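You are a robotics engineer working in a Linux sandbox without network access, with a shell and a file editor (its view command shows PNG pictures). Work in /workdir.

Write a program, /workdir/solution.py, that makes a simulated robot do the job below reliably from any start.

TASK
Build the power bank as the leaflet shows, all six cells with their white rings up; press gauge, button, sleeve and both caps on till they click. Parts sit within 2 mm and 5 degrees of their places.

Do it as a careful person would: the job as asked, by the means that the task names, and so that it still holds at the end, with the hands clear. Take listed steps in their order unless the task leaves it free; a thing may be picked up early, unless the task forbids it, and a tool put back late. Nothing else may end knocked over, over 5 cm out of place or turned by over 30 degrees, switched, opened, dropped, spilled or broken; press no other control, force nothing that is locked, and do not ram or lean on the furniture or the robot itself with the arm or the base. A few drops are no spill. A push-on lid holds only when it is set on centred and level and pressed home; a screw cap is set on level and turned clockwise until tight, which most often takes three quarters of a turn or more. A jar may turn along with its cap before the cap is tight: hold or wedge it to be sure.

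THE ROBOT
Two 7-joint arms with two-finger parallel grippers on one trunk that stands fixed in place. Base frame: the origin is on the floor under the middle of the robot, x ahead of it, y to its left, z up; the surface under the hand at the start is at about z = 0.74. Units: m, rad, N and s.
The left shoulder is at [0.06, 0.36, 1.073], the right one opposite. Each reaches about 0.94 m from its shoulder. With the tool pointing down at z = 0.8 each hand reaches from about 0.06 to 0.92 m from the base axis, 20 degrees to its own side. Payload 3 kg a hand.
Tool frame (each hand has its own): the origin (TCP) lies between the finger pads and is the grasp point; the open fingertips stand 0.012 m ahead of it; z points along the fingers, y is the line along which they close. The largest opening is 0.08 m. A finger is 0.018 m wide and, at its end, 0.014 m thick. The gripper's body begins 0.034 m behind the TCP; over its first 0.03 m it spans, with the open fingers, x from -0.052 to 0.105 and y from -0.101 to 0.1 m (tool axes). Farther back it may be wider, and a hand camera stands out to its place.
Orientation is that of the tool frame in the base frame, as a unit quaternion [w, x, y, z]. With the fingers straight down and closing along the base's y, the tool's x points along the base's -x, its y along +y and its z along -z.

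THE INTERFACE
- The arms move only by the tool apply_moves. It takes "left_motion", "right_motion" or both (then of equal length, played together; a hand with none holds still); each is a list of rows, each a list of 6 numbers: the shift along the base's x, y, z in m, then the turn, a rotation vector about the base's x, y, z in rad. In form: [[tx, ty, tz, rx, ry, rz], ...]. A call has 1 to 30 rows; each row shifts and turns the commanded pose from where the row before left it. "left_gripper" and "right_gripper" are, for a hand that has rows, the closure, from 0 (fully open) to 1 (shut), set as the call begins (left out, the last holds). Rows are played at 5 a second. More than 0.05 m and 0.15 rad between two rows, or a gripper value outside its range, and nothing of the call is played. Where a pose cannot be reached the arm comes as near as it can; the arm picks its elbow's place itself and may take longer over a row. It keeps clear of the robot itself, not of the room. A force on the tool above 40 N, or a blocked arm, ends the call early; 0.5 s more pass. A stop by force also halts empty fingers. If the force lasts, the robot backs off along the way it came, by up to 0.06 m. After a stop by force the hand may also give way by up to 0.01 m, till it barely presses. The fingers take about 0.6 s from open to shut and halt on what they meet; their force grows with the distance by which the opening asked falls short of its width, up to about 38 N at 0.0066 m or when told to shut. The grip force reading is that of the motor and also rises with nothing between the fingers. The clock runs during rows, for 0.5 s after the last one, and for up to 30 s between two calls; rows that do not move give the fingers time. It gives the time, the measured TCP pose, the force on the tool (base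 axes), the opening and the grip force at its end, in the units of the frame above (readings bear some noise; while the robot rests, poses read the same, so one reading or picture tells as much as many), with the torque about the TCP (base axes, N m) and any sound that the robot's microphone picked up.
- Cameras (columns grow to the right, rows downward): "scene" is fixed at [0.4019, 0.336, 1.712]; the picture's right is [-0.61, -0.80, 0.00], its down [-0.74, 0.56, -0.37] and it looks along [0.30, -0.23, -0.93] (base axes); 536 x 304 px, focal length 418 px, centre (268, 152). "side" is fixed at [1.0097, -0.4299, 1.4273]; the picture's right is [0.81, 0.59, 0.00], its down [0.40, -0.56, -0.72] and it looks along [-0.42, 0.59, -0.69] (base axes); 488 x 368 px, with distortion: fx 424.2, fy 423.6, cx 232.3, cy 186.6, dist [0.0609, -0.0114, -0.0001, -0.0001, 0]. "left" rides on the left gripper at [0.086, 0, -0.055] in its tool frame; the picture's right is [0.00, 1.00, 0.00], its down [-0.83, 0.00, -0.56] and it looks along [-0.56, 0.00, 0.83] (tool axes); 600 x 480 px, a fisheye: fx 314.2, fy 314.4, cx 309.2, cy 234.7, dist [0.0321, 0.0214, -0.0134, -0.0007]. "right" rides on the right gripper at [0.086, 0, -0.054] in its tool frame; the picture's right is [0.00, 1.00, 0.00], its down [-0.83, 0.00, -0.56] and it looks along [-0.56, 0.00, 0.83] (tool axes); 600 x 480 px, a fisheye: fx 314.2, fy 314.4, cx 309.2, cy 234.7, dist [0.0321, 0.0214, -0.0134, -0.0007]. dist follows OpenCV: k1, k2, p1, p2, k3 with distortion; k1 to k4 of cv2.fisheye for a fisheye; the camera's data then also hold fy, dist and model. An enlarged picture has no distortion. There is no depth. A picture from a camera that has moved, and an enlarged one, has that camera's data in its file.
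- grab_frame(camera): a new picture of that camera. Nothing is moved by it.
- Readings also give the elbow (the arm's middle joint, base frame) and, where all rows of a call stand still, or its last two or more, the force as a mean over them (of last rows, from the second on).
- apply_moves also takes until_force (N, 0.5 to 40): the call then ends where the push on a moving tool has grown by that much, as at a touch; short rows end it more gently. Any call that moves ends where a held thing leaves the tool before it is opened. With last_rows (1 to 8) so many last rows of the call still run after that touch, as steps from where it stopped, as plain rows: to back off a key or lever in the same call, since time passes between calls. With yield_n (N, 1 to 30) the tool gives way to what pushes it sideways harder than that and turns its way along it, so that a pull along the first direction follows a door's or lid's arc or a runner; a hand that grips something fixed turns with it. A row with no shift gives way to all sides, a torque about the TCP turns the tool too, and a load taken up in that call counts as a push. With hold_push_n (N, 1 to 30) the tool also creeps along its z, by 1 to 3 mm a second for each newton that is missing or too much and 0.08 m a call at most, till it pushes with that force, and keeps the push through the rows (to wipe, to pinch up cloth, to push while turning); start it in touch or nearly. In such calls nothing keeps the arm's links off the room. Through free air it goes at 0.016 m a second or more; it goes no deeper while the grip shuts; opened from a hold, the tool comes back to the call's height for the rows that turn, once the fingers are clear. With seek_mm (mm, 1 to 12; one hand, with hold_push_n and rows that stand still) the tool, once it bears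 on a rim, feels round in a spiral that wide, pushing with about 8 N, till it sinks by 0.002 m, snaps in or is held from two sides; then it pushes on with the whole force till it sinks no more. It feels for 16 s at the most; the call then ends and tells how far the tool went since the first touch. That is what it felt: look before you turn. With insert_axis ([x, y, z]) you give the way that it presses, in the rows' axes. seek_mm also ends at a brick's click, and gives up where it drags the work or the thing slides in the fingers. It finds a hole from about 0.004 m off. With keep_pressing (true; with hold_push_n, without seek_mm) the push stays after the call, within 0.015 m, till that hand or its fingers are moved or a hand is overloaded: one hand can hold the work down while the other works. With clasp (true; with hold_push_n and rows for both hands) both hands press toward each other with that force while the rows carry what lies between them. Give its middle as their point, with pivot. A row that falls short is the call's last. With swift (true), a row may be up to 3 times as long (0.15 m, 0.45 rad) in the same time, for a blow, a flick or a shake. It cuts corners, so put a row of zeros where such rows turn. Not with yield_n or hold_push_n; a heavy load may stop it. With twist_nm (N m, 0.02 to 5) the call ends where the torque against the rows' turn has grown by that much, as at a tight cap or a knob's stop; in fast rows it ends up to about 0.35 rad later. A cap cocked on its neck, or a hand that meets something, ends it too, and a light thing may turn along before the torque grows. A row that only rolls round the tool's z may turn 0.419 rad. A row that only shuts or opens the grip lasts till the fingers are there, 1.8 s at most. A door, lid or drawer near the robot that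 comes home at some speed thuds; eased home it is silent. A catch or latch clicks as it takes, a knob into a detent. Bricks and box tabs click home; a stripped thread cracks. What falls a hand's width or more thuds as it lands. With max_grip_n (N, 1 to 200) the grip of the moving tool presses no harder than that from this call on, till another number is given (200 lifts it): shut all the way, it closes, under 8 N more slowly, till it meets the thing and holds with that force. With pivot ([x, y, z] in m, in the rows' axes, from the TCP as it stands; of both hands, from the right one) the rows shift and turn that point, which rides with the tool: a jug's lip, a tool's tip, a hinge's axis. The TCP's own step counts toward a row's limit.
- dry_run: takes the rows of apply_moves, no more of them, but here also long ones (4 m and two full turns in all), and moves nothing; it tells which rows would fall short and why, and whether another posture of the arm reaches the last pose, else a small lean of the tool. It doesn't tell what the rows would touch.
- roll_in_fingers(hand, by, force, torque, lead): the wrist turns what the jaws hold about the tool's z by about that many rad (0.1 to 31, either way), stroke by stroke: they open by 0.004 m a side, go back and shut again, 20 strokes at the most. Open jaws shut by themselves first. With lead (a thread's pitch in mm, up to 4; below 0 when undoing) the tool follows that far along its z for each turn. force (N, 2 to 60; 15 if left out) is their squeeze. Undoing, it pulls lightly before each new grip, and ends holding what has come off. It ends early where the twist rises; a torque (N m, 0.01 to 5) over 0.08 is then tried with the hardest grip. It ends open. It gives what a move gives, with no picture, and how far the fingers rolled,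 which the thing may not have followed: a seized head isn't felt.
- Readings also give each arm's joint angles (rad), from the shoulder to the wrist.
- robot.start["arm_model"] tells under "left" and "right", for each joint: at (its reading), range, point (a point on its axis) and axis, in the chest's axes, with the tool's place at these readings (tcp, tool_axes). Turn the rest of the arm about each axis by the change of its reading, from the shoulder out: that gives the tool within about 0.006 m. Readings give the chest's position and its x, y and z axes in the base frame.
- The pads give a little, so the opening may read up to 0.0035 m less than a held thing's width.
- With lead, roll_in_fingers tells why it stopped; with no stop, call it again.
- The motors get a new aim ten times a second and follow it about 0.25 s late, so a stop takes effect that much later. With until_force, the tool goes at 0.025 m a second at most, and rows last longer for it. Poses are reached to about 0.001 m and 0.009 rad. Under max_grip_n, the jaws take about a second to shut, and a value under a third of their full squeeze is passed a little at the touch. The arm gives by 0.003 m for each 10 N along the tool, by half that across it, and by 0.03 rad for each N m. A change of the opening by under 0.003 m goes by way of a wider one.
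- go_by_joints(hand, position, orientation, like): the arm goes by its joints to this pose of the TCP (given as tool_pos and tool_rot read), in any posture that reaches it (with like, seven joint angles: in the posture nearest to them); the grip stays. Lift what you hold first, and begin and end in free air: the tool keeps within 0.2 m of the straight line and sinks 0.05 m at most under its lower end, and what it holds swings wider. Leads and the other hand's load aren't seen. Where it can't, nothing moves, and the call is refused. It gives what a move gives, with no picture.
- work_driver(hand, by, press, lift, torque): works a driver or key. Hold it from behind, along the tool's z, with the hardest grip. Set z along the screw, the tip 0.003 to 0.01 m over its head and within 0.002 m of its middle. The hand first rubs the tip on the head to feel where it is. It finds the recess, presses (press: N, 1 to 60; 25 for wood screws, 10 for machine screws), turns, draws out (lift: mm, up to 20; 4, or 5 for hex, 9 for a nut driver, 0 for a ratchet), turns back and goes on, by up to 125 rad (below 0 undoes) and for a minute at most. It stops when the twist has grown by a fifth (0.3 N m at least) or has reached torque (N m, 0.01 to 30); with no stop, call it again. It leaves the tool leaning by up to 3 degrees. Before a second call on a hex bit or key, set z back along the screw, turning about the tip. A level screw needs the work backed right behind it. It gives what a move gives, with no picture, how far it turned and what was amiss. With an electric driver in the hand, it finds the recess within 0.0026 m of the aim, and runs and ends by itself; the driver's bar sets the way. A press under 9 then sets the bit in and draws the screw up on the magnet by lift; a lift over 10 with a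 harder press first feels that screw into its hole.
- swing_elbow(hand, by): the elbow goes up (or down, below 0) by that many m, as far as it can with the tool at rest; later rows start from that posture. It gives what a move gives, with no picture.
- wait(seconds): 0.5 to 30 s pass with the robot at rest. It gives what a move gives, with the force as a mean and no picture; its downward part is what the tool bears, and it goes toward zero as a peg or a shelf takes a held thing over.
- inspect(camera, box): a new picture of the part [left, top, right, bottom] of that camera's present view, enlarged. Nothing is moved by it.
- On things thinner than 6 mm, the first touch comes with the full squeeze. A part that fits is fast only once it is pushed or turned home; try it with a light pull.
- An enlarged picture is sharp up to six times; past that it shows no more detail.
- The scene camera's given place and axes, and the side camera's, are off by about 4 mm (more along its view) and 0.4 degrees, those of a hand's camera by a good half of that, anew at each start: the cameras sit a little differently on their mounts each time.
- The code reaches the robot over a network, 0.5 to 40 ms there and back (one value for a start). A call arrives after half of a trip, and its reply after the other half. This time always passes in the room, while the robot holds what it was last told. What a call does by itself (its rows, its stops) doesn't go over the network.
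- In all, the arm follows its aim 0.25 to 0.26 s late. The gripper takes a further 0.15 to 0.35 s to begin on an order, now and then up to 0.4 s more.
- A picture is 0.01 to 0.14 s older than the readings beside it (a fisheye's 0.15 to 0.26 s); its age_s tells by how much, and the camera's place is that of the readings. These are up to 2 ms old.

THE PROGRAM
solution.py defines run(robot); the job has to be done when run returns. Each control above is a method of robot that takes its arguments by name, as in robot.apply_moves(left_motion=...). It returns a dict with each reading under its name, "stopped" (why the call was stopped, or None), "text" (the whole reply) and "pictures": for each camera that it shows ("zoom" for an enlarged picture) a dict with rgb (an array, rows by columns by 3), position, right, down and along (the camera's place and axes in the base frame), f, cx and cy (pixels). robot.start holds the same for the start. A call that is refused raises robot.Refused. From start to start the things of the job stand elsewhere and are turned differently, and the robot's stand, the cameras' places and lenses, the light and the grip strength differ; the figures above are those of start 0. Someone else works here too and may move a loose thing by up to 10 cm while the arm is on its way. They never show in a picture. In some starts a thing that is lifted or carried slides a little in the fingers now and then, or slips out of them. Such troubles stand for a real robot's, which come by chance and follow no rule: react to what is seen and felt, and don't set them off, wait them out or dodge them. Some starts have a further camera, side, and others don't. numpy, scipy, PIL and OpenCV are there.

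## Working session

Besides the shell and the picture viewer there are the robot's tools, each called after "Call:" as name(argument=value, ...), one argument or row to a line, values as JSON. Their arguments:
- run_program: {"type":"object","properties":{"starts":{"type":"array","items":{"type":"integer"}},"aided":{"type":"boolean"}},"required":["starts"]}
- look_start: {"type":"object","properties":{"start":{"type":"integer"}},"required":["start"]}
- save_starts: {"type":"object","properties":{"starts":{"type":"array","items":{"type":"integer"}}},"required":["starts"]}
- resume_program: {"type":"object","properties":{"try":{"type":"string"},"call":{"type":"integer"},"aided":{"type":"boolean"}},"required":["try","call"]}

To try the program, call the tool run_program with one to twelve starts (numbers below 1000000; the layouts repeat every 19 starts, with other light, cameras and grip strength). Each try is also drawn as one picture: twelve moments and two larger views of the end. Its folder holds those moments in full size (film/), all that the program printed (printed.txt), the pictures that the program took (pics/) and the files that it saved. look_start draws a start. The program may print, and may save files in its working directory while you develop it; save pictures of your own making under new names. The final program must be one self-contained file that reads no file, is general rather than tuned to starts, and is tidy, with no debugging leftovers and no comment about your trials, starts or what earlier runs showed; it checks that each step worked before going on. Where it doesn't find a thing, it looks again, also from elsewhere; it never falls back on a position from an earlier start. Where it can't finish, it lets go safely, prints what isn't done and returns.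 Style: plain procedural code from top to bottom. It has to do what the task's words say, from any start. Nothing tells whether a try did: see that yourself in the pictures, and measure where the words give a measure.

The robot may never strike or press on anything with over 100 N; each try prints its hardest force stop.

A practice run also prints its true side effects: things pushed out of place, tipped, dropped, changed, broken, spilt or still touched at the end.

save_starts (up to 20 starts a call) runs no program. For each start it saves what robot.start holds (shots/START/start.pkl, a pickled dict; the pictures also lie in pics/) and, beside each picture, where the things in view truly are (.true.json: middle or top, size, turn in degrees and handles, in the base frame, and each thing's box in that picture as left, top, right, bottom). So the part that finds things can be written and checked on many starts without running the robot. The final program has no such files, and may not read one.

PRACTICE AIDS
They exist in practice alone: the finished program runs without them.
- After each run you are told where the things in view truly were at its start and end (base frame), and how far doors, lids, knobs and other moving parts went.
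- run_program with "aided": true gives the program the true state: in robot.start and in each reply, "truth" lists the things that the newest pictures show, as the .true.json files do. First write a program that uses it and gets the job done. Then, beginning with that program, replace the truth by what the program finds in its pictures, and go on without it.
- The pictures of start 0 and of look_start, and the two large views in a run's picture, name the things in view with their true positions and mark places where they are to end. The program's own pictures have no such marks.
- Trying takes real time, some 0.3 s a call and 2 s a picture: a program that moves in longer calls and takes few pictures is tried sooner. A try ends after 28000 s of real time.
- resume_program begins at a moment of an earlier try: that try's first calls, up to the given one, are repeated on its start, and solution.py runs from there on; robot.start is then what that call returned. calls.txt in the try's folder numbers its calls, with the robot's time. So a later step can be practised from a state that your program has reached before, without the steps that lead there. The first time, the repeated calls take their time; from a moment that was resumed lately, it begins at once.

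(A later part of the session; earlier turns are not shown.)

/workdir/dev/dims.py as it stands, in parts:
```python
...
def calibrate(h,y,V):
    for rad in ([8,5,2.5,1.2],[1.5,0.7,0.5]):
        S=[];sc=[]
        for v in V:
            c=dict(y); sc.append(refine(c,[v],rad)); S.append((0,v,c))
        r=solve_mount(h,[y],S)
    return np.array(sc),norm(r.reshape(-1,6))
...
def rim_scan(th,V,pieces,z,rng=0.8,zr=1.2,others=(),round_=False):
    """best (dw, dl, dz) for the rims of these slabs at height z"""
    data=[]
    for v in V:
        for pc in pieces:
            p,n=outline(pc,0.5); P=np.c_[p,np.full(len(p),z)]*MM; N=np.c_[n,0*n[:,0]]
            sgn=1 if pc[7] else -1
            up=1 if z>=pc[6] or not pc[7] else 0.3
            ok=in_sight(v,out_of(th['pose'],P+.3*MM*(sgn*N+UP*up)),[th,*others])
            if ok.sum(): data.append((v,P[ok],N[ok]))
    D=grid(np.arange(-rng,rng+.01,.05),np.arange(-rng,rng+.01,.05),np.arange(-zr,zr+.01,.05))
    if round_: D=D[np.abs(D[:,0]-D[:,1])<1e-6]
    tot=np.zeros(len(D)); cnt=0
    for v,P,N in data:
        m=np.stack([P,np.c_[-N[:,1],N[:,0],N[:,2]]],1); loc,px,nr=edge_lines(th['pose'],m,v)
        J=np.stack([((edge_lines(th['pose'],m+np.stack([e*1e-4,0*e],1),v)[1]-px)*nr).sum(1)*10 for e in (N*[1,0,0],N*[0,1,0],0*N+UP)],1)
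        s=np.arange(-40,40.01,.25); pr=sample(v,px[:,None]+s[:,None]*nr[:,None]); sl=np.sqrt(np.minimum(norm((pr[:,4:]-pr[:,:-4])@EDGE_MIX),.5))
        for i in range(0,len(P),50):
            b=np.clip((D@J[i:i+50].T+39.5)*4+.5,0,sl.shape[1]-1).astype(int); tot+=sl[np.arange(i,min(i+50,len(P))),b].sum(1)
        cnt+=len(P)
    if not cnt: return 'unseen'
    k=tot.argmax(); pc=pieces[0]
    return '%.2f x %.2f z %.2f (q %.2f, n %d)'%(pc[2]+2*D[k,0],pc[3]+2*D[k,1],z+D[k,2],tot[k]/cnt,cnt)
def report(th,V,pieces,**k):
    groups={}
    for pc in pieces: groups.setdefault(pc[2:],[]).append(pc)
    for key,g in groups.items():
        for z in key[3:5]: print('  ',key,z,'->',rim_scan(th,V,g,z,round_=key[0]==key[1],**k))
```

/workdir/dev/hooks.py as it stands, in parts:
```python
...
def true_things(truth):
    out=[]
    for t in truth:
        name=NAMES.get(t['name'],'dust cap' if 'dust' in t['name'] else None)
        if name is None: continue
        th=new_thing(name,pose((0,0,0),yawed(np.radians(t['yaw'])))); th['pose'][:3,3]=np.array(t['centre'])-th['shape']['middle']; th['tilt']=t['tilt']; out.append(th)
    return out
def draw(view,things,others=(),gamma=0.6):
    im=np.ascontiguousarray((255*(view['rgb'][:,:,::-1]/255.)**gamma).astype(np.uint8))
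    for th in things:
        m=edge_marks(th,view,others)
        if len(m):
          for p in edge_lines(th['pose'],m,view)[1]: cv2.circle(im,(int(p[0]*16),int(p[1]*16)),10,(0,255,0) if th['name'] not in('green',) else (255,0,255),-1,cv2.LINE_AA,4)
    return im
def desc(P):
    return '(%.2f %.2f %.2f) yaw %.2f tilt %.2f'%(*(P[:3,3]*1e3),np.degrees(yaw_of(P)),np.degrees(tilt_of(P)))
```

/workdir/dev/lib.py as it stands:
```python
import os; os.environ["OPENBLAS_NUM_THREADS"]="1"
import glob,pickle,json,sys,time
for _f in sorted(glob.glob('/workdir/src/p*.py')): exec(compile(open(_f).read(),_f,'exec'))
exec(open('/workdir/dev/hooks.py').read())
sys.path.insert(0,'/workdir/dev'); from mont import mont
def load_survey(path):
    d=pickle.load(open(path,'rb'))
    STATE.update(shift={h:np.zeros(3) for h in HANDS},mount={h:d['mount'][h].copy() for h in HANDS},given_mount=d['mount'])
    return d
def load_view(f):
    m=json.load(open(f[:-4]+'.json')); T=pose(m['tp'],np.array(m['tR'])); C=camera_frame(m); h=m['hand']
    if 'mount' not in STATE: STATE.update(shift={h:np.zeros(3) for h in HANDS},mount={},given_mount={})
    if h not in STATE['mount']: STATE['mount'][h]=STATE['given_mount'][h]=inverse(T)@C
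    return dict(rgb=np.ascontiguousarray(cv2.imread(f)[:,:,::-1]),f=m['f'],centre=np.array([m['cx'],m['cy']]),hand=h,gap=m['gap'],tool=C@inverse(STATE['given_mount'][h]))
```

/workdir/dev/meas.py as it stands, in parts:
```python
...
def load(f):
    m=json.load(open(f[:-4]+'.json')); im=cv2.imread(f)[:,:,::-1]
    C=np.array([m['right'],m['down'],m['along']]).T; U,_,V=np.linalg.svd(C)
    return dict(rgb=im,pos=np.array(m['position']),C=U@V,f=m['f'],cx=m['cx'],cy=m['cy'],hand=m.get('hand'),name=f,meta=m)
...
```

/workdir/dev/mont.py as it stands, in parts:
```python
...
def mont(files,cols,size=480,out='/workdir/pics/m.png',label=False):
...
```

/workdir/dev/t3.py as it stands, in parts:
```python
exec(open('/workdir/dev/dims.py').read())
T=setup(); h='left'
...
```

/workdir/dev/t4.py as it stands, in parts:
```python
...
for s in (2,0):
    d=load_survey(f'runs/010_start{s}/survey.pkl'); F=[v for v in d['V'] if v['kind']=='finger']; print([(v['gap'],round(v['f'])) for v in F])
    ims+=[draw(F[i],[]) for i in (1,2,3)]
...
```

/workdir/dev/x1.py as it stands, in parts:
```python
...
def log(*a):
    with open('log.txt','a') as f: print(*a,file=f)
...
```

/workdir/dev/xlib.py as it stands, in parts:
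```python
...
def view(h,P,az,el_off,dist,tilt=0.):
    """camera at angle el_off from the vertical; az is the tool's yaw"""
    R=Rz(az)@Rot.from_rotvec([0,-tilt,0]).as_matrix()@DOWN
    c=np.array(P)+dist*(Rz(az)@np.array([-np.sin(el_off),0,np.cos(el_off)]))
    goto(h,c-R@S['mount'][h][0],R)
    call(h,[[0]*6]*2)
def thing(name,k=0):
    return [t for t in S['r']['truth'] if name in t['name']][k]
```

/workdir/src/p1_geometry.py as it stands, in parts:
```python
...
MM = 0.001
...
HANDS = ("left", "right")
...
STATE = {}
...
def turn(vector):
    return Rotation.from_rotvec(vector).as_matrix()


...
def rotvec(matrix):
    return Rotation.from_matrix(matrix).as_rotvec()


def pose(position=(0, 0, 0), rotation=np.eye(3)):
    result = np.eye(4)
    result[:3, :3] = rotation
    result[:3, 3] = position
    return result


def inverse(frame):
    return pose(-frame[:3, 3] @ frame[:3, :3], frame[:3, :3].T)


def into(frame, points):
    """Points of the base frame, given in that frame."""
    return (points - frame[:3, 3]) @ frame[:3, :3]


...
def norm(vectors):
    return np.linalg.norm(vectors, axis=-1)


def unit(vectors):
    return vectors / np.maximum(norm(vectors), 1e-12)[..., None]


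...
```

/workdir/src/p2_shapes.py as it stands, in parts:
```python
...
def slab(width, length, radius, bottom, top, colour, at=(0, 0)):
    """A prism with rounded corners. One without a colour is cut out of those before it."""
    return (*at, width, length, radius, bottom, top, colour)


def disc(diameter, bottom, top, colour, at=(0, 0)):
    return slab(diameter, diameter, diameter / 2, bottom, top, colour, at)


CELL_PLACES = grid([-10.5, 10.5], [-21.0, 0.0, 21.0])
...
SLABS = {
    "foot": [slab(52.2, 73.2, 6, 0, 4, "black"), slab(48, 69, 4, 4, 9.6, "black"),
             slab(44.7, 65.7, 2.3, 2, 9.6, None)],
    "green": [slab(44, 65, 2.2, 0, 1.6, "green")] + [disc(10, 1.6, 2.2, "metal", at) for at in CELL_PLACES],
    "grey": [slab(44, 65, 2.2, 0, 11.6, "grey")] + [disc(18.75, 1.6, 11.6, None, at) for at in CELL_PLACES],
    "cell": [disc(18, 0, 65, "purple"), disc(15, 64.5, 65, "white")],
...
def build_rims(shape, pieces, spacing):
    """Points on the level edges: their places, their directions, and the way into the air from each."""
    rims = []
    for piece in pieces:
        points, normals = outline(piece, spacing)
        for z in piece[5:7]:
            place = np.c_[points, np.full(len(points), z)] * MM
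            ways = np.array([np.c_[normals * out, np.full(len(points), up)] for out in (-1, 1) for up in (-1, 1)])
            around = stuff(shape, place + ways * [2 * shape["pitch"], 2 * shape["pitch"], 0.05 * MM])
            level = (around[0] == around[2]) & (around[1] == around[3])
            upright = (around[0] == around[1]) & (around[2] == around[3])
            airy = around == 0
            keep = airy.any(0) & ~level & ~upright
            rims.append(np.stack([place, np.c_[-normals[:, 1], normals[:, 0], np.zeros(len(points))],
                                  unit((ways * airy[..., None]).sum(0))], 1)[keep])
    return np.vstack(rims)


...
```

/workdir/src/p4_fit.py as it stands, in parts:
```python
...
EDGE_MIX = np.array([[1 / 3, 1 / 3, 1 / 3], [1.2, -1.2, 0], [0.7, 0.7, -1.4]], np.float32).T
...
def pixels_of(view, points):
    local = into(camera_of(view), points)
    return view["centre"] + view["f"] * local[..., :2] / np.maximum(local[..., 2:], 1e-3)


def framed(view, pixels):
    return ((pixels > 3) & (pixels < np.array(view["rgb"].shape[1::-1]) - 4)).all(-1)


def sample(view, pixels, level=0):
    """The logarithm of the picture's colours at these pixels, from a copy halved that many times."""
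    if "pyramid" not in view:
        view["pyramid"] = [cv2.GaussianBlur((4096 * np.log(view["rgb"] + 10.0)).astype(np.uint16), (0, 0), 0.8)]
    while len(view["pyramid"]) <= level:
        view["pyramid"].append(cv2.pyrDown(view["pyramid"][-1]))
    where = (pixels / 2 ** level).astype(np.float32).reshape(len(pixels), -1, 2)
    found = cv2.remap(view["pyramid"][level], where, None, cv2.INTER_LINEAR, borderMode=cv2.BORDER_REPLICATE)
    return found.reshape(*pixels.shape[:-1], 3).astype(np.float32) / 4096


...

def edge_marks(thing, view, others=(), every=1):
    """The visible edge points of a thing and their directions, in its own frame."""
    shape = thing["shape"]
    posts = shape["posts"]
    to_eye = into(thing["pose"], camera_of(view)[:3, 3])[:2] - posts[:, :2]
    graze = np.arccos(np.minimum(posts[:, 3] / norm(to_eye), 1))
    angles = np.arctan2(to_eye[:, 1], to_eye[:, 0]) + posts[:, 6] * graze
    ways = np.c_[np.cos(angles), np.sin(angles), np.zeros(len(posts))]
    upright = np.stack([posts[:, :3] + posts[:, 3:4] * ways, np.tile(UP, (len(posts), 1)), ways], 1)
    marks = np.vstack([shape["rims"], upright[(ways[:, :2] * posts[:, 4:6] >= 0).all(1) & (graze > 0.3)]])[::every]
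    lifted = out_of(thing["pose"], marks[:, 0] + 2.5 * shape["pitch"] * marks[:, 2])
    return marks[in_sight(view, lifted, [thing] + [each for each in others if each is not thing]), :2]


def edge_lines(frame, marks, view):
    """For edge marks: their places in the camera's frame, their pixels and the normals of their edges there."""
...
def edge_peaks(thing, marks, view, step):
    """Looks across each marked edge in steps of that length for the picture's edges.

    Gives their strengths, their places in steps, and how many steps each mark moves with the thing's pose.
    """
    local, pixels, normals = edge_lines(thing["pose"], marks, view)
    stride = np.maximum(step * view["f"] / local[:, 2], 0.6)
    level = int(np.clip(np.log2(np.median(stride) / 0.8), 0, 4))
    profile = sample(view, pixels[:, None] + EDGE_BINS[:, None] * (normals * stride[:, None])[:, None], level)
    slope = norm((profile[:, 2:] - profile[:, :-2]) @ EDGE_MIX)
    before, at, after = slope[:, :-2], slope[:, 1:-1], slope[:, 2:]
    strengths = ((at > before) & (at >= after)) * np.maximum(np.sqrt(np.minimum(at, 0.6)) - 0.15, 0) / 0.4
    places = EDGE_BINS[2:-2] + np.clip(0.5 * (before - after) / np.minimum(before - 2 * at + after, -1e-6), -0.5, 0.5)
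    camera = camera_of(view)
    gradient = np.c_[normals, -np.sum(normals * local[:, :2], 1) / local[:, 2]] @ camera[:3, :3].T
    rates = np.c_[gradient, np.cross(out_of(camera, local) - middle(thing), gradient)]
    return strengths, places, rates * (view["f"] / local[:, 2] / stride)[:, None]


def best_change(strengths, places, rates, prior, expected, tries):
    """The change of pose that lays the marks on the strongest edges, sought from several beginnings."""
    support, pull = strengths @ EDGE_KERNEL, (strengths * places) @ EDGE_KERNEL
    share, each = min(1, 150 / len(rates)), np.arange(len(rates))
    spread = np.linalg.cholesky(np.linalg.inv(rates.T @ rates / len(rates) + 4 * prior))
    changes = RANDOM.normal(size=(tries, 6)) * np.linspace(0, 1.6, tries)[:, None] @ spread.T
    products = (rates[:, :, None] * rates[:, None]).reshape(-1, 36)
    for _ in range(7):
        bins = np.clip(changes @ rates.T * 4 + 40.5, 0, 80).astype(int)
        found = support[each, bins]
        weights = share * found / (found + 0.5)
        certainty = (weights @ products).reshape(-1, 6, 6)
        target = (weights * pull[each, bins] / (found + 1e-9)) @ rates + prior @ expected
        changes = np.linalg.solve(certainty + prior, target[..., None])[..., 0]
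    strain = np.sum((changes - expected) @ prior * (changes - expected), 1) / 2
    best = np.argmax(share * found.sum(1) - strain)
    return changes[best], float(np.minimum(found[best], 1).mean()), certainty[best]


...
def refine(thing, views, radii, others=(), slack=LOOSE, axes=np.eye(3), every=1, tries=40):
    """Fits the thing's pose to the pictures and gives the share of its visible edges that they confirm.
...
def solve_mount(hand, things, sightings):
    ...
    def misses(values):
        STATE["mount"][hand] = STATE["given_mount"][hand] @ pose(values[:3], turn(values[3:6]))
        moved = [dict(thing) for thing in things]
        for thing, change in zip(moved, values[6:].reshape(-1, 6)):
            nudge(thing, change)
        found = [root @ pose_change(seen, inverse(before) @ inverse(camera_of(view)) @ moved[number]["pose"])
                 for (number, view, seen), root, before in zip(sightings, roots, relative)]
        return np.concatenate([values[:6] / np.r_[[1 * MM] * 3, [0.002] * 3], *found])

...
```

View /workdir/pics/m.png

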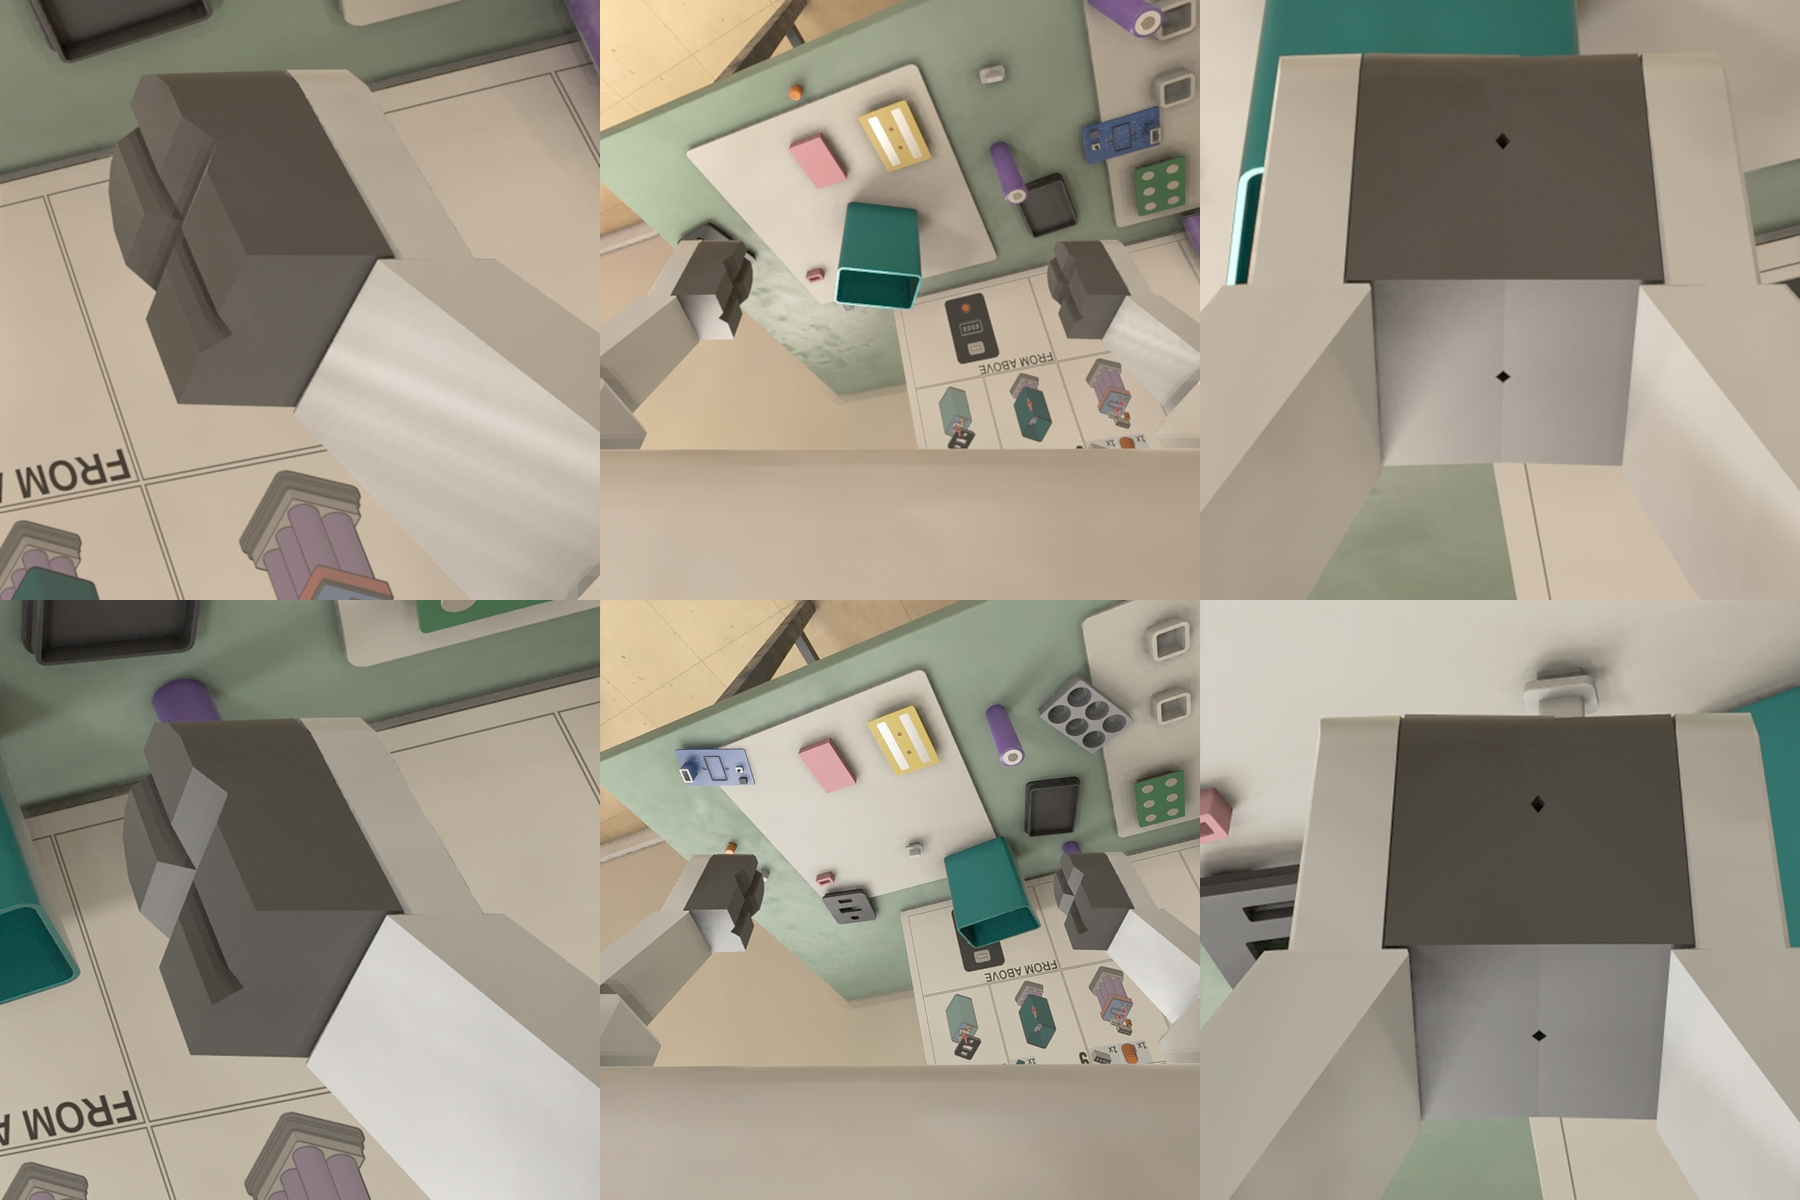

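```bash
cd /workdir && python3 - <<'E'
s=open('src/p4_fit.py').read()
s=s.replace('''"""The logarithm of the picture's colours at these pixels, from a copy halved that many times."""''','''"""The picture's colours at these pixels, a little above zero, from a copy halved that many times."""''')
s=s.replace('(4096 * np.log(view["rgb"] + 10.0)).astype(np.uint16), (0, 0), 0.8)','(view["rgb"].astype(np.uint16) + 10) * 128, (0, 0), 0.8)').replace('.astype(np.float32) / 4096','.astype(np.float32) / 128')
s=s.replace('''    slope = norm((profile[:, 2:] - profile[:, :-2]) @ EDGE_MIX)
    before, at, after = slope[:, :-2], slope[:, 1:-1], slope[:, 2:]
    strengths = ((at > before) & (at >= after)) * np.maximum(np.sqrt(np.minimum(at, 0.6)) - 0.15, 0) / 0.4
''','''    slope = norm((profile[:, 2:] - profile[:, :-2]) / profile.mean(1, keepdims=True) @ EDGE_MIX)
    before, at, after = slope[:, :-2], slope[:, 1:-1], slope[:, 2:]
    contrast = norm(np.log(profile[:, 3:-1] / profile[:, 1:-3]) @ EDGE_MIX)
    strengths = ((at > before) & (at >= after)) * np.clip(np.sqrt(contrast) / 0.35 - 0.4, 0, 1.6)
''')
s=s.replace("    return strengths, places, rates","    return strengths, places, norm(marks[:, 1:2]), rates")
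s=s.replace("def best_change(strengths, places, rates,","def best_change(strengths, places, trust, rates,")
s=s.replace("share, each = min(1, 150 / len(rates)), np.arange(len(rates))","share, each = trust[:, 0] * min(1, 150 / trust.sum()), np.arange(len(rates))")
s=s.replace("best = np.argmax(share * found.sum(1) - strain)","best = np.argmax(found @ share - strain)")
s=s.replace("float(np.minimum(found[best], 1).mean())","float(np.minimum(found[best], 1) @ share / share.sum())")
s=s.replace('''"""The visible edge points of a thing and their directions, in its own frame."""
    shape = thing["shape"]
''','''"""The visible edge points of a thing and their directions, in its own frame."""
    if thing["name"] == "fingers":
        return finger_marks(view)
    shape = thing["shape"]
''')
s=s.replace('''def edge_marks(''','''def finger_marks(view):
    ends = np.array(FINGER_EDGES) * MM + [0, view["gap"] / 2, 0]
    ends = np.vstack([ends, ends * [1, -1, 1]])
    marks = np.array([(start + part * (end - start), unit(end - start))
                      for start, end in ends for part in np.linspace(0.1, 0.9, 20)])
    return marks[framed(view, pixels_of(view, marks[:, 0] + STATE["shift"][view["hand"]]))]


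def edge_marks(''')
open('src/p4_fit.py','w').write(s)
s=open('src/p2_shapes.py').read()
s=s.replace('''    """Points on the level edges: their places, their directions, and the way into the air from each."""''','''    """Points on the level edges: their places, their directions, and the way into the air from each.

    A direction is the longer the better its kind of edge can be seen.
    """''')
s=s.replace('''            rims.append(np.stack([place, np.c_[-normals[:, 1], normals[:, 0], np.zeros(len(points))],
                                  unit((ways * airy[..., None]).sum(0))], 1)[keep])''','''            plain = (airy.sum(0) == 1) & ((around == around.max(0)) | airy).all(0)
            trust = np.where(plain, 0.15, np.where(airy[1] & airy[3], 1.0, 0.4))[:, None]
            rims.append(np.stack([place, trust * np.c_[-normals[:, 1], normals[:, 0], np.zeros(len(points))],
                                  unit((ways * airy[..., None]).sum(0))], 1)[keep])''')
s=s.replace('''    "foot": [slab(52.2, 73.2, 6, 0, 4, "black"), slab(48, 69, 4, 4, 9.6, "black"),
             slab(44.7, 65.7, 2.3, 2, 9.6, None)],''','''    "foot": [slab(52.2, 73.2, 6, 0, 4, "black"), slab(48, 69, 4, 4, 10, "black"), slab(44.7, 65.7, 2.3, 3, 10, None)],''')
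s=s.replace('[disc(10, 1.6, 2.2, "metal", at)','[disc(10, 1.4, 1.6, "metal", at)')
s=s.replace('''[disc(18.75, 1.6, 11.6, None, at) for at in CELL_PLACES],''','''[disc(18.7, 2, 11.6, None, at) for at in CELL_PLACES]
            + [disc(12, 0, 2, None, at) for at in CELL_PLACES],''')
open('src/p2_shapes.py','w').write(s)
s=open('dev/dims.py').read()
s=s.replace("sl=np.sqrt(np.minimum(norm((pr[:,4:]-pr[:,:-4])@EDGE_MIX),.5))","sl=np.sqrt(np.minimum(norm((pr[:,4:]-pr[:,:-4])/pr.mean(1,keepdims=True)@EDGE_MIX),.8))")
open('dev/dims.py','w').write(s)
E
cat > dev/t5.py <<'E'
exec(open('/workdir/dev/dims.py').read())
out={}
for s in (2,0,1,7):
    d=load_survey(f'runs/010_start{s}/survey.pkl')
    W=true_things(d['truth']); Y=[t for t in W if t['name']=='yellow'][0]
    for h in HANDS:
        V=[v for v in d['V'] if v['kind']=='cal' and v['hand']==h]
        y=dict(Y); sc,r=calibrate(h,y,V)
        e=inverse(STATE['given_mount'][h])@STATE['mount'][h]; out[s,h]=STATE['mount'][h]
        print(s,h,desc(y['pose']),sc.mean().round(2),r.round(0),e[:3,3]*1e3,rotvec(e[:3,:3])*1e3)
        if s==1: report(y,V,SLABS['yellow'],rng=.4,zr=.6)
    if s==2:
        F=[v for v in d['V'] if v['kind']=='finger'][:5]; h='left'; M=STATE['mount'][h]
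        for name,a,b in (('A0',(392,258),(1664-1200,280)),('A1',(286,72),(1640-1200,58)),('D0',(380,259),(1639-1200,286)),('D1',(295,408),(1623-1200,465))):
            A=[];B=[]
            for v,p,g in ((F[1],a,.04),(F[3],b,0)):
                r=unit(M[:3,:3]@np.r_[(np.array(p)-v['centre'])/v['f'],1]); Q=np.eye(3)-np.outer(r,r); A.append(Q); B.append(Q@(M[:3,3]-[0,g,0]))
            print(name,np.linalg.lstsq(np.vstack(A),np.concatenate(B),rcond=None)[0]*1e3)
pickle.dump(out,open('dev/mounts.pkl','wb'))
E
python3 dev/t5.py
```

```text
2 left (635.51 43.82 754.35) yaw -90.20 tilt 0.02 0.91 [43. 12. 21. 17. 30. 44.  4.  3.] [-1.74  2.29  0.29] [-1.65  2.82  3.66]
2 right (635.01 45.15 753.87) yaw -89.95 tilt 0.06 0.88 [ 5.  6. 36. 21. 22.  7. 10.  7.] [-2.11 -3.    1.35] [0.57 0.23 1.81]
A0 [10.59  6.63 -6.95]
A1 [10.22  6.67  7.99]
D0 [11.44  5.25 -7.72]
D1 [-5.9   5.31 -7.43]
0 left (624.66 52.93 755.25) yaw -89.84 tilt 0.27 0.91 [30. 22. 11.  5. 23.  3.  6. 37.] [ 0.19 -0.74 -2.1 ] [0.72 0.17 2.12]
0 right (624.99 51.35 754.84) yaw -89.94 tilt 0.09 0.84 [ 4.  2. 13.  3. 65.  8.  9. 17.] [-1.19 -0.79  0.98] [ 2.89 -3.    0.03]
1 left (634.39 95.05 753.99) yaw -89.92 tilt 0.18 0.87 [ 4.  7. 14. 35. 26. 28.  5. 13.] [ 2.06 -0.52  1.94] [-3.51 -4.11 -1.07]
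   (43, 64, 2.2, 0, 1.2, 'yellow') 0 -> 43.10 x 64.00 z 0.55 (q 0.48, n 2181)
   (43, 64, 2.2, 0, 1.2, 'yellow') 1.2 -> 43.20 x 64.10 z 0.80 (q 0.47, n 3360)
   (8, 54, 0, 1, 1.2, 'metal') 1 -> 8.10 x 54.10 z 1.10 (q 0.49, n 3968)
   (8, 54, 0, 1, 1.2, 'metal') 1.2 -> 8.00 x 54.10 z 1.10 (q 0.49, n 3968)
   (3.8, 3.8, 1.9, 0, 1.2, None) 0 -> 3.60 x 3.60 z 0.60 (q 0.48, n 301)
   (3.8, 3.8, 1.9, 0, 1.2, None) 1.2 -> 3.60 x 3.60 z 0.90 (q 0.47, n 384)
1 right (635.70 94.57 754.75) yaw -89.96 tilt 0.06 0.88 [41.  6. 21. 18. 41. 23.  9.  4.] [-0.92 -1.35 -1.27] [1.04 6.69 3.62]
   (43, 64, 2.2, 0, 1.2, 'yellow') 0 -> 42.90 x 64.30 z 0.35 (q 0.46, n 2104)
   (43, 64, 2.2, 0, 1.2, 'yellow') 1.2 -> 43.10 x 64.00 z 0.95 (q 0.44, n 3360)
   (8, 54, 0, 1, 1.2, 'metal') 1 -> 8.10 x 54.10 z 1.40 (q 0.47, n 3968)
   (8, 54, 0, 1, 1.2, 'metal') 1.2 -> 8.10 x 54.10 z 1.40 (q 0.47, n 3968)
   (3.8, 3.8, 1.9, 0, 1.2, None) 0 -> 3.80 x 3.80 z 0.60 (q 0.46, n 293)
   (3.8, 3.8, 1.9, 0, 1.2, None) 1.2 -> 3.70 x 3.70 z 0.75 (q 0.46, n 384)
7 left (635.24 45.70 754.58) yaw -90.16 tilt 0.17 0.91 [35.  6.  3. 30. 14. 15. 13. 10.] [ 0.53 -0.1  -1.36] [ 3.88 -0.21 -0.69]
7 right (634.81 44.48 754.52) yaw -89.97 tilt 0.15 0.91 [22.  5. 24.  4.  5. 15.  5. 12.] [ 1.55 -1.8   1.69] [-1.95  1.25 -1.17]
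```

```bash
cd /workdir && cat >> src/p2_shapes.py <<'E'


FINGER_EDGES = [[(8.8, 7.6, -5.9), (8.8, 7.6, 8)], [(8.8, 0.5, -5.9), (8.8, 6.2, -5.9)],
                [(-8.8, 0.5, -5.9), (-8.8, 6.2, -5.9)], [(8.8, 6.3, -5.9), (-8.8, 6.3, -5.9)],
                [(8.4, 0.5, 9.6), (8.4, 7.4, 9.6)]]
E
cat > dev/t6.py <<'E'
exec(open('/workdir/dev/dims.py').read())
M=pickle.load(open('dev/mounts.pkl','rb')); D={s:pickle.load(open(f'runs/010_start{s}/survey.pkl','rb')) for s in (2,0,1,7)}
FINGER_EDGES=np.array(FINGER_EDGES,float)
def use(s): STATE.update(shift={h:np.zeros(3) for h in HANDS},mount=dict(D[s]['mount']),given_mount=D[s]['mount'])
obs=[];ims=[]
for s in D:
    use(s)
    for h in HANDS:
        F=[v for v in D[s]['V'] if v['kind']=='finger' and v['hand']==h]; F=[dict(F[i],tool=np.eye(4),gap=g) for i,g in ((0,.08),(1,.08),(3,0),(4,.04))]
        f={'name':'fingers','pose':np.eye(4),'shape':{'middle':np.zeros(3)}}
        sc=refine(f,F,(6,4,2,1,.5),slack=[3*MM]*3+[.004]*3,tries=100)
        m=inverse(f['pose'])@STATE['mount'][h]; e=inverse(STATE['given_mount'][h])@m
        print(s,h,'%.2f'%sc,e[:3,3]*1e3,rotvec(e[:3,:3])*1e3)
        if s==0 and h=='left': ims+=[draw(v,[f]) for v in F[:3]]
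        for v in F:
            for k,(a,b) in enumerate(FINGER_EDGES):
                for sg in (1,-1):
                    t=np.linspace(.1,.9,15); P=((a+t[:,None]*(b-a))*MM+[0,v['gap']/2,0])*[1,sg,1]; mk=np.stack([P,np.tile(unit(b-a)*[1,sg,1],(15,1))],1)
                    loc,px,nr=edge_lines(f['pose'],mk,v)
                    if not framed(v,px).all(): continue
                    st,pl,_,_=edge_peaks(f,mk,v,0.1*MM); j=st.argmax(1); stride=np.maximum(.1*MM*v['f']/loc[:,2],.6)
                    ok=st.max(1)>0.3
                    obs.append(((s,h),k,sg,t[ok],v,(px+nr*(pl[np.arange(15),j]*stride)[:,None])[ok],nr[ok],m))
mont(ims,3,600)
keys=sorted({o[0] for o in obs})
def edges(p):
    yA,yD,xC,xE,xA,tA,tD,zD=p
    return np.array([[(xA,yA,-5.9),(xA,yA+tA,8)],[(8.8,.5,-5.9),(8.8,6.2,-5.9)],[(xC,.5,-5.9),(xC,6.2,-5.9)],[(8.8,yD,zD),(-8.8,yD+tD,zD)],[(xE,.5,9.6),(xE,7.4,9.6)]])
def res(x):
    E=edges(x[:8]); r=[]
    for key,k,sg,t,v,px,nr,m in obs:
        c=x[8+6*keys.index(key):][:6]*1e-3; C=m@pose(c[:3],turn(c[3:])); a,b=E[k]
        q=into(C,((a+t[:,None]*(b-a))*MM+[0,v['gap']/2,0])*[1,sg,1]); r.append(((v['centre']+v['f']*q[:,:2]/q[:,2:]-px)*nr).sum(1))
    return np.concatenate(r+[(x[5:7])*30])
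x=least_squares(res,np.r_[7.6,6.3,-8.8,8.4,8.8,0,0,-5.9,np.zeros(6*len(keys))],loss='soft_l1',f_scale=.5,max_nfev=15).x
print(x[:8],np.median(np.abs(res(x))))
for key in keys:
    use(key[0]); c=x[8+6*keys.index(key):][:6]*1e-3; m=[o[-1] for o in obs if o[0]==key][0]@pose(c[:3],turn(c[3:])); e=inverse(STATE['given_mount'][key[1]])@m; g=M[key]@inverse(m)
    print(key,e[:3,3]*1e3,rotvec(e[:3,:3])*1e3,'multi-view minus fingers (tool frame)',g[:3,3]*1e3,rotvec(g[:3,:3])*1e3)
E
python3 dev/t6.py
```

```text
2 left 0.58 [ 1.22  2.99 -0.32] [ 4.49  6.62 -0.72]
2 right 0.53 [-1.6  -1.85  1.19] [ 3.99 -2.    3.81]
0 left 0.65 [-3.48 -0.99 -1.56] [3.22 0.61 4.25]
0 right 0.54 [ 0.55 -0.93  0.86] [ 6.19  3.44 -1.76]
1 left 0.58 [3.08 1.01 2.04] [ 3.15  1.71 -1.68]
1 right 0.52 [ 1.74 -1.29 -1.37] [5.38 5.44 4.11]
7 left 0.56 [ 0.95 -0.72 -1.43] [ 5.6   6.53 -5.41]
7 right 0.50 [ 1.41 -0.6   1.73] [ 4.06 -6.03  1.9 ]
[ 7.49  5.98 -9.07  8.64  9.83 -0.13 -0.16 -7.02] 0.34112607622248126
(0, 'left') [-3.4  -1.52 -2.76] [ 3.04 -1.87  5.3 ] multi-view minus fingers (tool frame) [-1.14  3.92 -0.1 ] [ 0.1  -2.32 -3.78]
(0, 'right') [ 0.8  -1.37 -0.41] [ 7.02  2.57 -1.82] multi-view minus fingers (tool frame) [-1.49 -2.59  0.46] [ 3.58 -4.14  4.65]
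(1, 'left') [2.91 0.5  0.95] [ 2.7   4.55 -2.56] multi-view minus fingers (tool frame) [-0.04 -1.71  0.84] [ 6.31 -6.23  6.09]
(1, 'right') [ 1.5 -1.8 -2.5] [5.14 9.25 2.6 ] multi-view minus fingers (tool frame) [-1.3  -2.71  0.4 ] [ 1.54 -4.09  2.3 ]
(2, 'left') [ 1.05  2.48 -1.56] [ 4.15  9.86 -1.68] multi-view minus fingers (tool frame) [-1.22 -3.66  1.14] [ 2.81 -5.79  8.38]
(2, 'right') [-1.55 -2.35  0.06] [4.02 0.27 2.58] multi-view minus fingers (tool frame) [-0.38 -0.53  1.13] [ 0.47 -3.45 -0.62]
(7, 'left') [ 0.92 -1.29 -2.62] [ 5.05  8.27 -6.04] multi-view minus fingers (tool frame) [-1.74 -1.43  0.26] [ 4.03 -1.17  9.18]
(7, 'right') [ 1.48 -1.19  0.6 ] [ 3.07 -8.31  2.75] multi-view minus fingers (tool frame) [-0.38  1.12  0.81] [-5.69 -5.03 -8.62]
```

View /workdir/pics/m.png

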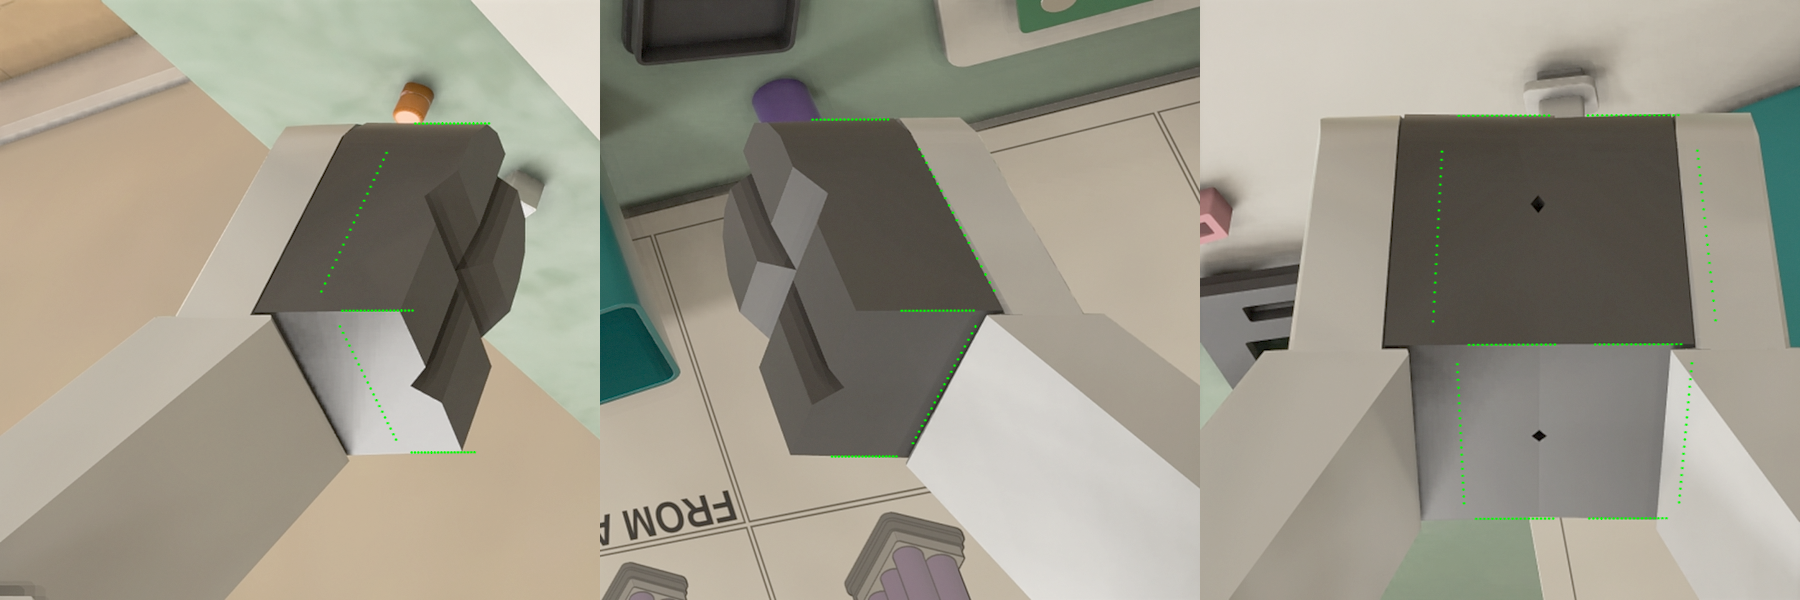

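```bash
cd /workdir && cat > dev/t7.py <<'E'
exec(open('/workdir/dev/dims.py').read())
d=load_survey('runs/010_start0/survey.pkl'); F=[v for v in d['V'] if v['kind']=='finger'][:5]; M=pickle.load(open('dev/mounts.pkl','rb'))[0,'left']
for name,a,b,c,e in (('A0',(255,312),(403,313),(183,347),(495,347)),('A1',(347,135),(310,135),(202,130),(473,130)),('D0',(272,316),(387,316),(208,350),(471,350)),('D1',(349,458),(307,462),(221,518),(457,517))):
    A=[];B=[]
    for v,p,g,sg in ((F[0],a,.04,-1),(F[1],b,.04,1),(F[3],c,0,-1),(F[3],e,0,1)):
        r=unit(M[:3,:3]@np.r_[(np.array(p)-v['centre'])/v['f'],1]); Q=np.eye(3)-np.outer(r,r); A.append(Q@np.array([[1,0,0,0],[0,sg,0,1],[0,0,1,0]])); B.append(Q@(M[:3,3]-[0,sg*g,0]))
    x=np.linalg.lstsq(np.vstack(A),np.concatenate(B),rcond=None); print(name,x[0]*1e3,np.sqrt(x[1])*1e3)
E
python3 dev/t7.py
```

```text
A0 [10.83  8.06 -8.13  1.81] [0.08]
A1 [10.95  7.94  5.51  1.85] [0.16]
D0 [11.1   6.75 -8.51  1.85] [0.14]
D1 [-6.08  6.78 -8.33  1.85] [0.42]
```

```bash
cd /workdir && python3 - <<'E'
s=open('src/p2_shapes.py').read()
s=s[:s.index('FINGER_EDGES')]+'''FINGER_EDGES = [[(8.8, 9.4, -5.9), (8.8, 9.4, 8)], [(8.8, 1, -5.9), (8.8, 8, -5.9)],
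                [(-8.8, 1, -5.9), (-8.8, 8, -5.9)], [(8.8, 8.1, -6.1), (-8.8, 8.1, -6.1)],
                [(8.6, 1, 9.6), (8.6, 9, 9.6)]]
'''
open('src/p2_shapes.py','w').write(s)
s=open('dev/t6.py').read()
s=s.replace("((0,.08),(1,.08),(3,0),(4,.04))","((0,.08),(1,.08),(4,F[4]['gap']))")
s=s.replace("[(8.8,.5,-5.9),(8.8,6.2,-5.9)],[(xC,.5,-5.9),(xC,6.2,-5.9)]","[(8.8,1,-5.9),(8.8,8,-5.9)],[(xC,1,-5.9),(xC,8,-5.9)]").replace("[(xE,.5,9.6),(xE,7.4,9.6)]","[(xE,1,9.6),(xE,9,9.6)]").replace("np.r_[7.6,6.3,-8.8,8.4,8.8,0,0,-5.9","np.r_[9.4,8.1,-8.8,8.6,8.8,0,0,-6.1").replace("[(x[5:7])*30]","[(x[5:7])*3,[(x[4]-8.8)*300]]")
open('dev/t6.py','w').write(s)
E
python3 dev/t6.py
```

```text
2 left 0.77 [-0.16  3.17  0.23] [4.4  1.37 1.93]
2 right 0.74 [-2.41 -1.79  1.39] [ 3.96 -1.04  2.71]
0 left 0.87 [-1.96 -0.87 -1.49] [4.4  4.63 3.26]
0 right 0.72 [-0.91 -0.88  1.19] [ 5.43 -1.87 -0.49]
1 left 0.84 [1.93 1.18 2.51] [ 3.1  -4.83  1.95]
1 right 0.69 [ 0.73 -1.11 -1.09] [ 6.15 -3.58  8.47]
7 left 0.79 [-0.28 -0.63 -0.89] [ 4.78 -0.31 -2.61]
7 right 0.69 [ 2.88 -1.03  2.44] [-2.22 -1.27 -0.  ]
[ 9.37  7.95 -8.59  8.39  8.8  -0.03 -0.14 -6.29] 0.3678512264717338
(0, 'left') [-1.46 -0.46 -1.39] [ 7.77 -0.13  4.63] multi-view minus fingers (tool frame) [ 0.23  1.79 -1.04] [ 1.17 -7.06 -2.25]
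(0, 'right') [-0.71 -0.32  1.15] [10.97 -3.26  0.51] multi-view minus fingers (tool frame) [ 0.04 -0.43 -0.57] [ 0.07 -8.07 -0.56]
(1, 'left') [1.69 1.56 2.48] [ 7.04 -3.44  0.74] multi-view minus fingers (tool frame) [ 1.46  0.38 -0.16] [  1.56 -10.55  -1.15]
(1, 'right') [ 0.1  -0.68 -0.81] [9.19 2.01 5.81] multi-view minus fingers (tool frame) [ 0.35 -0.5  -0.71] [-2.65 -8.16 -4.42]
(2, 'left') [-0.45  3.59  0.17] [8.76 3.37 0.61] multi-view minus fingers (tool frame) [ 0.41 -1.45 -0.04] [ -1.26 -10.41   2.84]
(2, 'right') [-2.23 -1.27  1.28] [ 9.22 -2.24  3.51] multi-view minus fingers (tool frame) [0.93 0.41 0.28] [-1.09 -8.65 -2.79]
(7, 'left') [-0.33 -0.08 -0.95] [10.07  0.03 -2.72] multi-view minus fingers (tool frame) [-0.1   0.76 -0.86] [-0.93 -6.19  1.81]
(7, 'right') [2.91 0.08 2.19] [ 8.68 -1.53 -0.26] multi-view minus fingers (tool frame) [ 1.27 -1.07 -0.25] [ -1.78 -10.63  -2.31]
```

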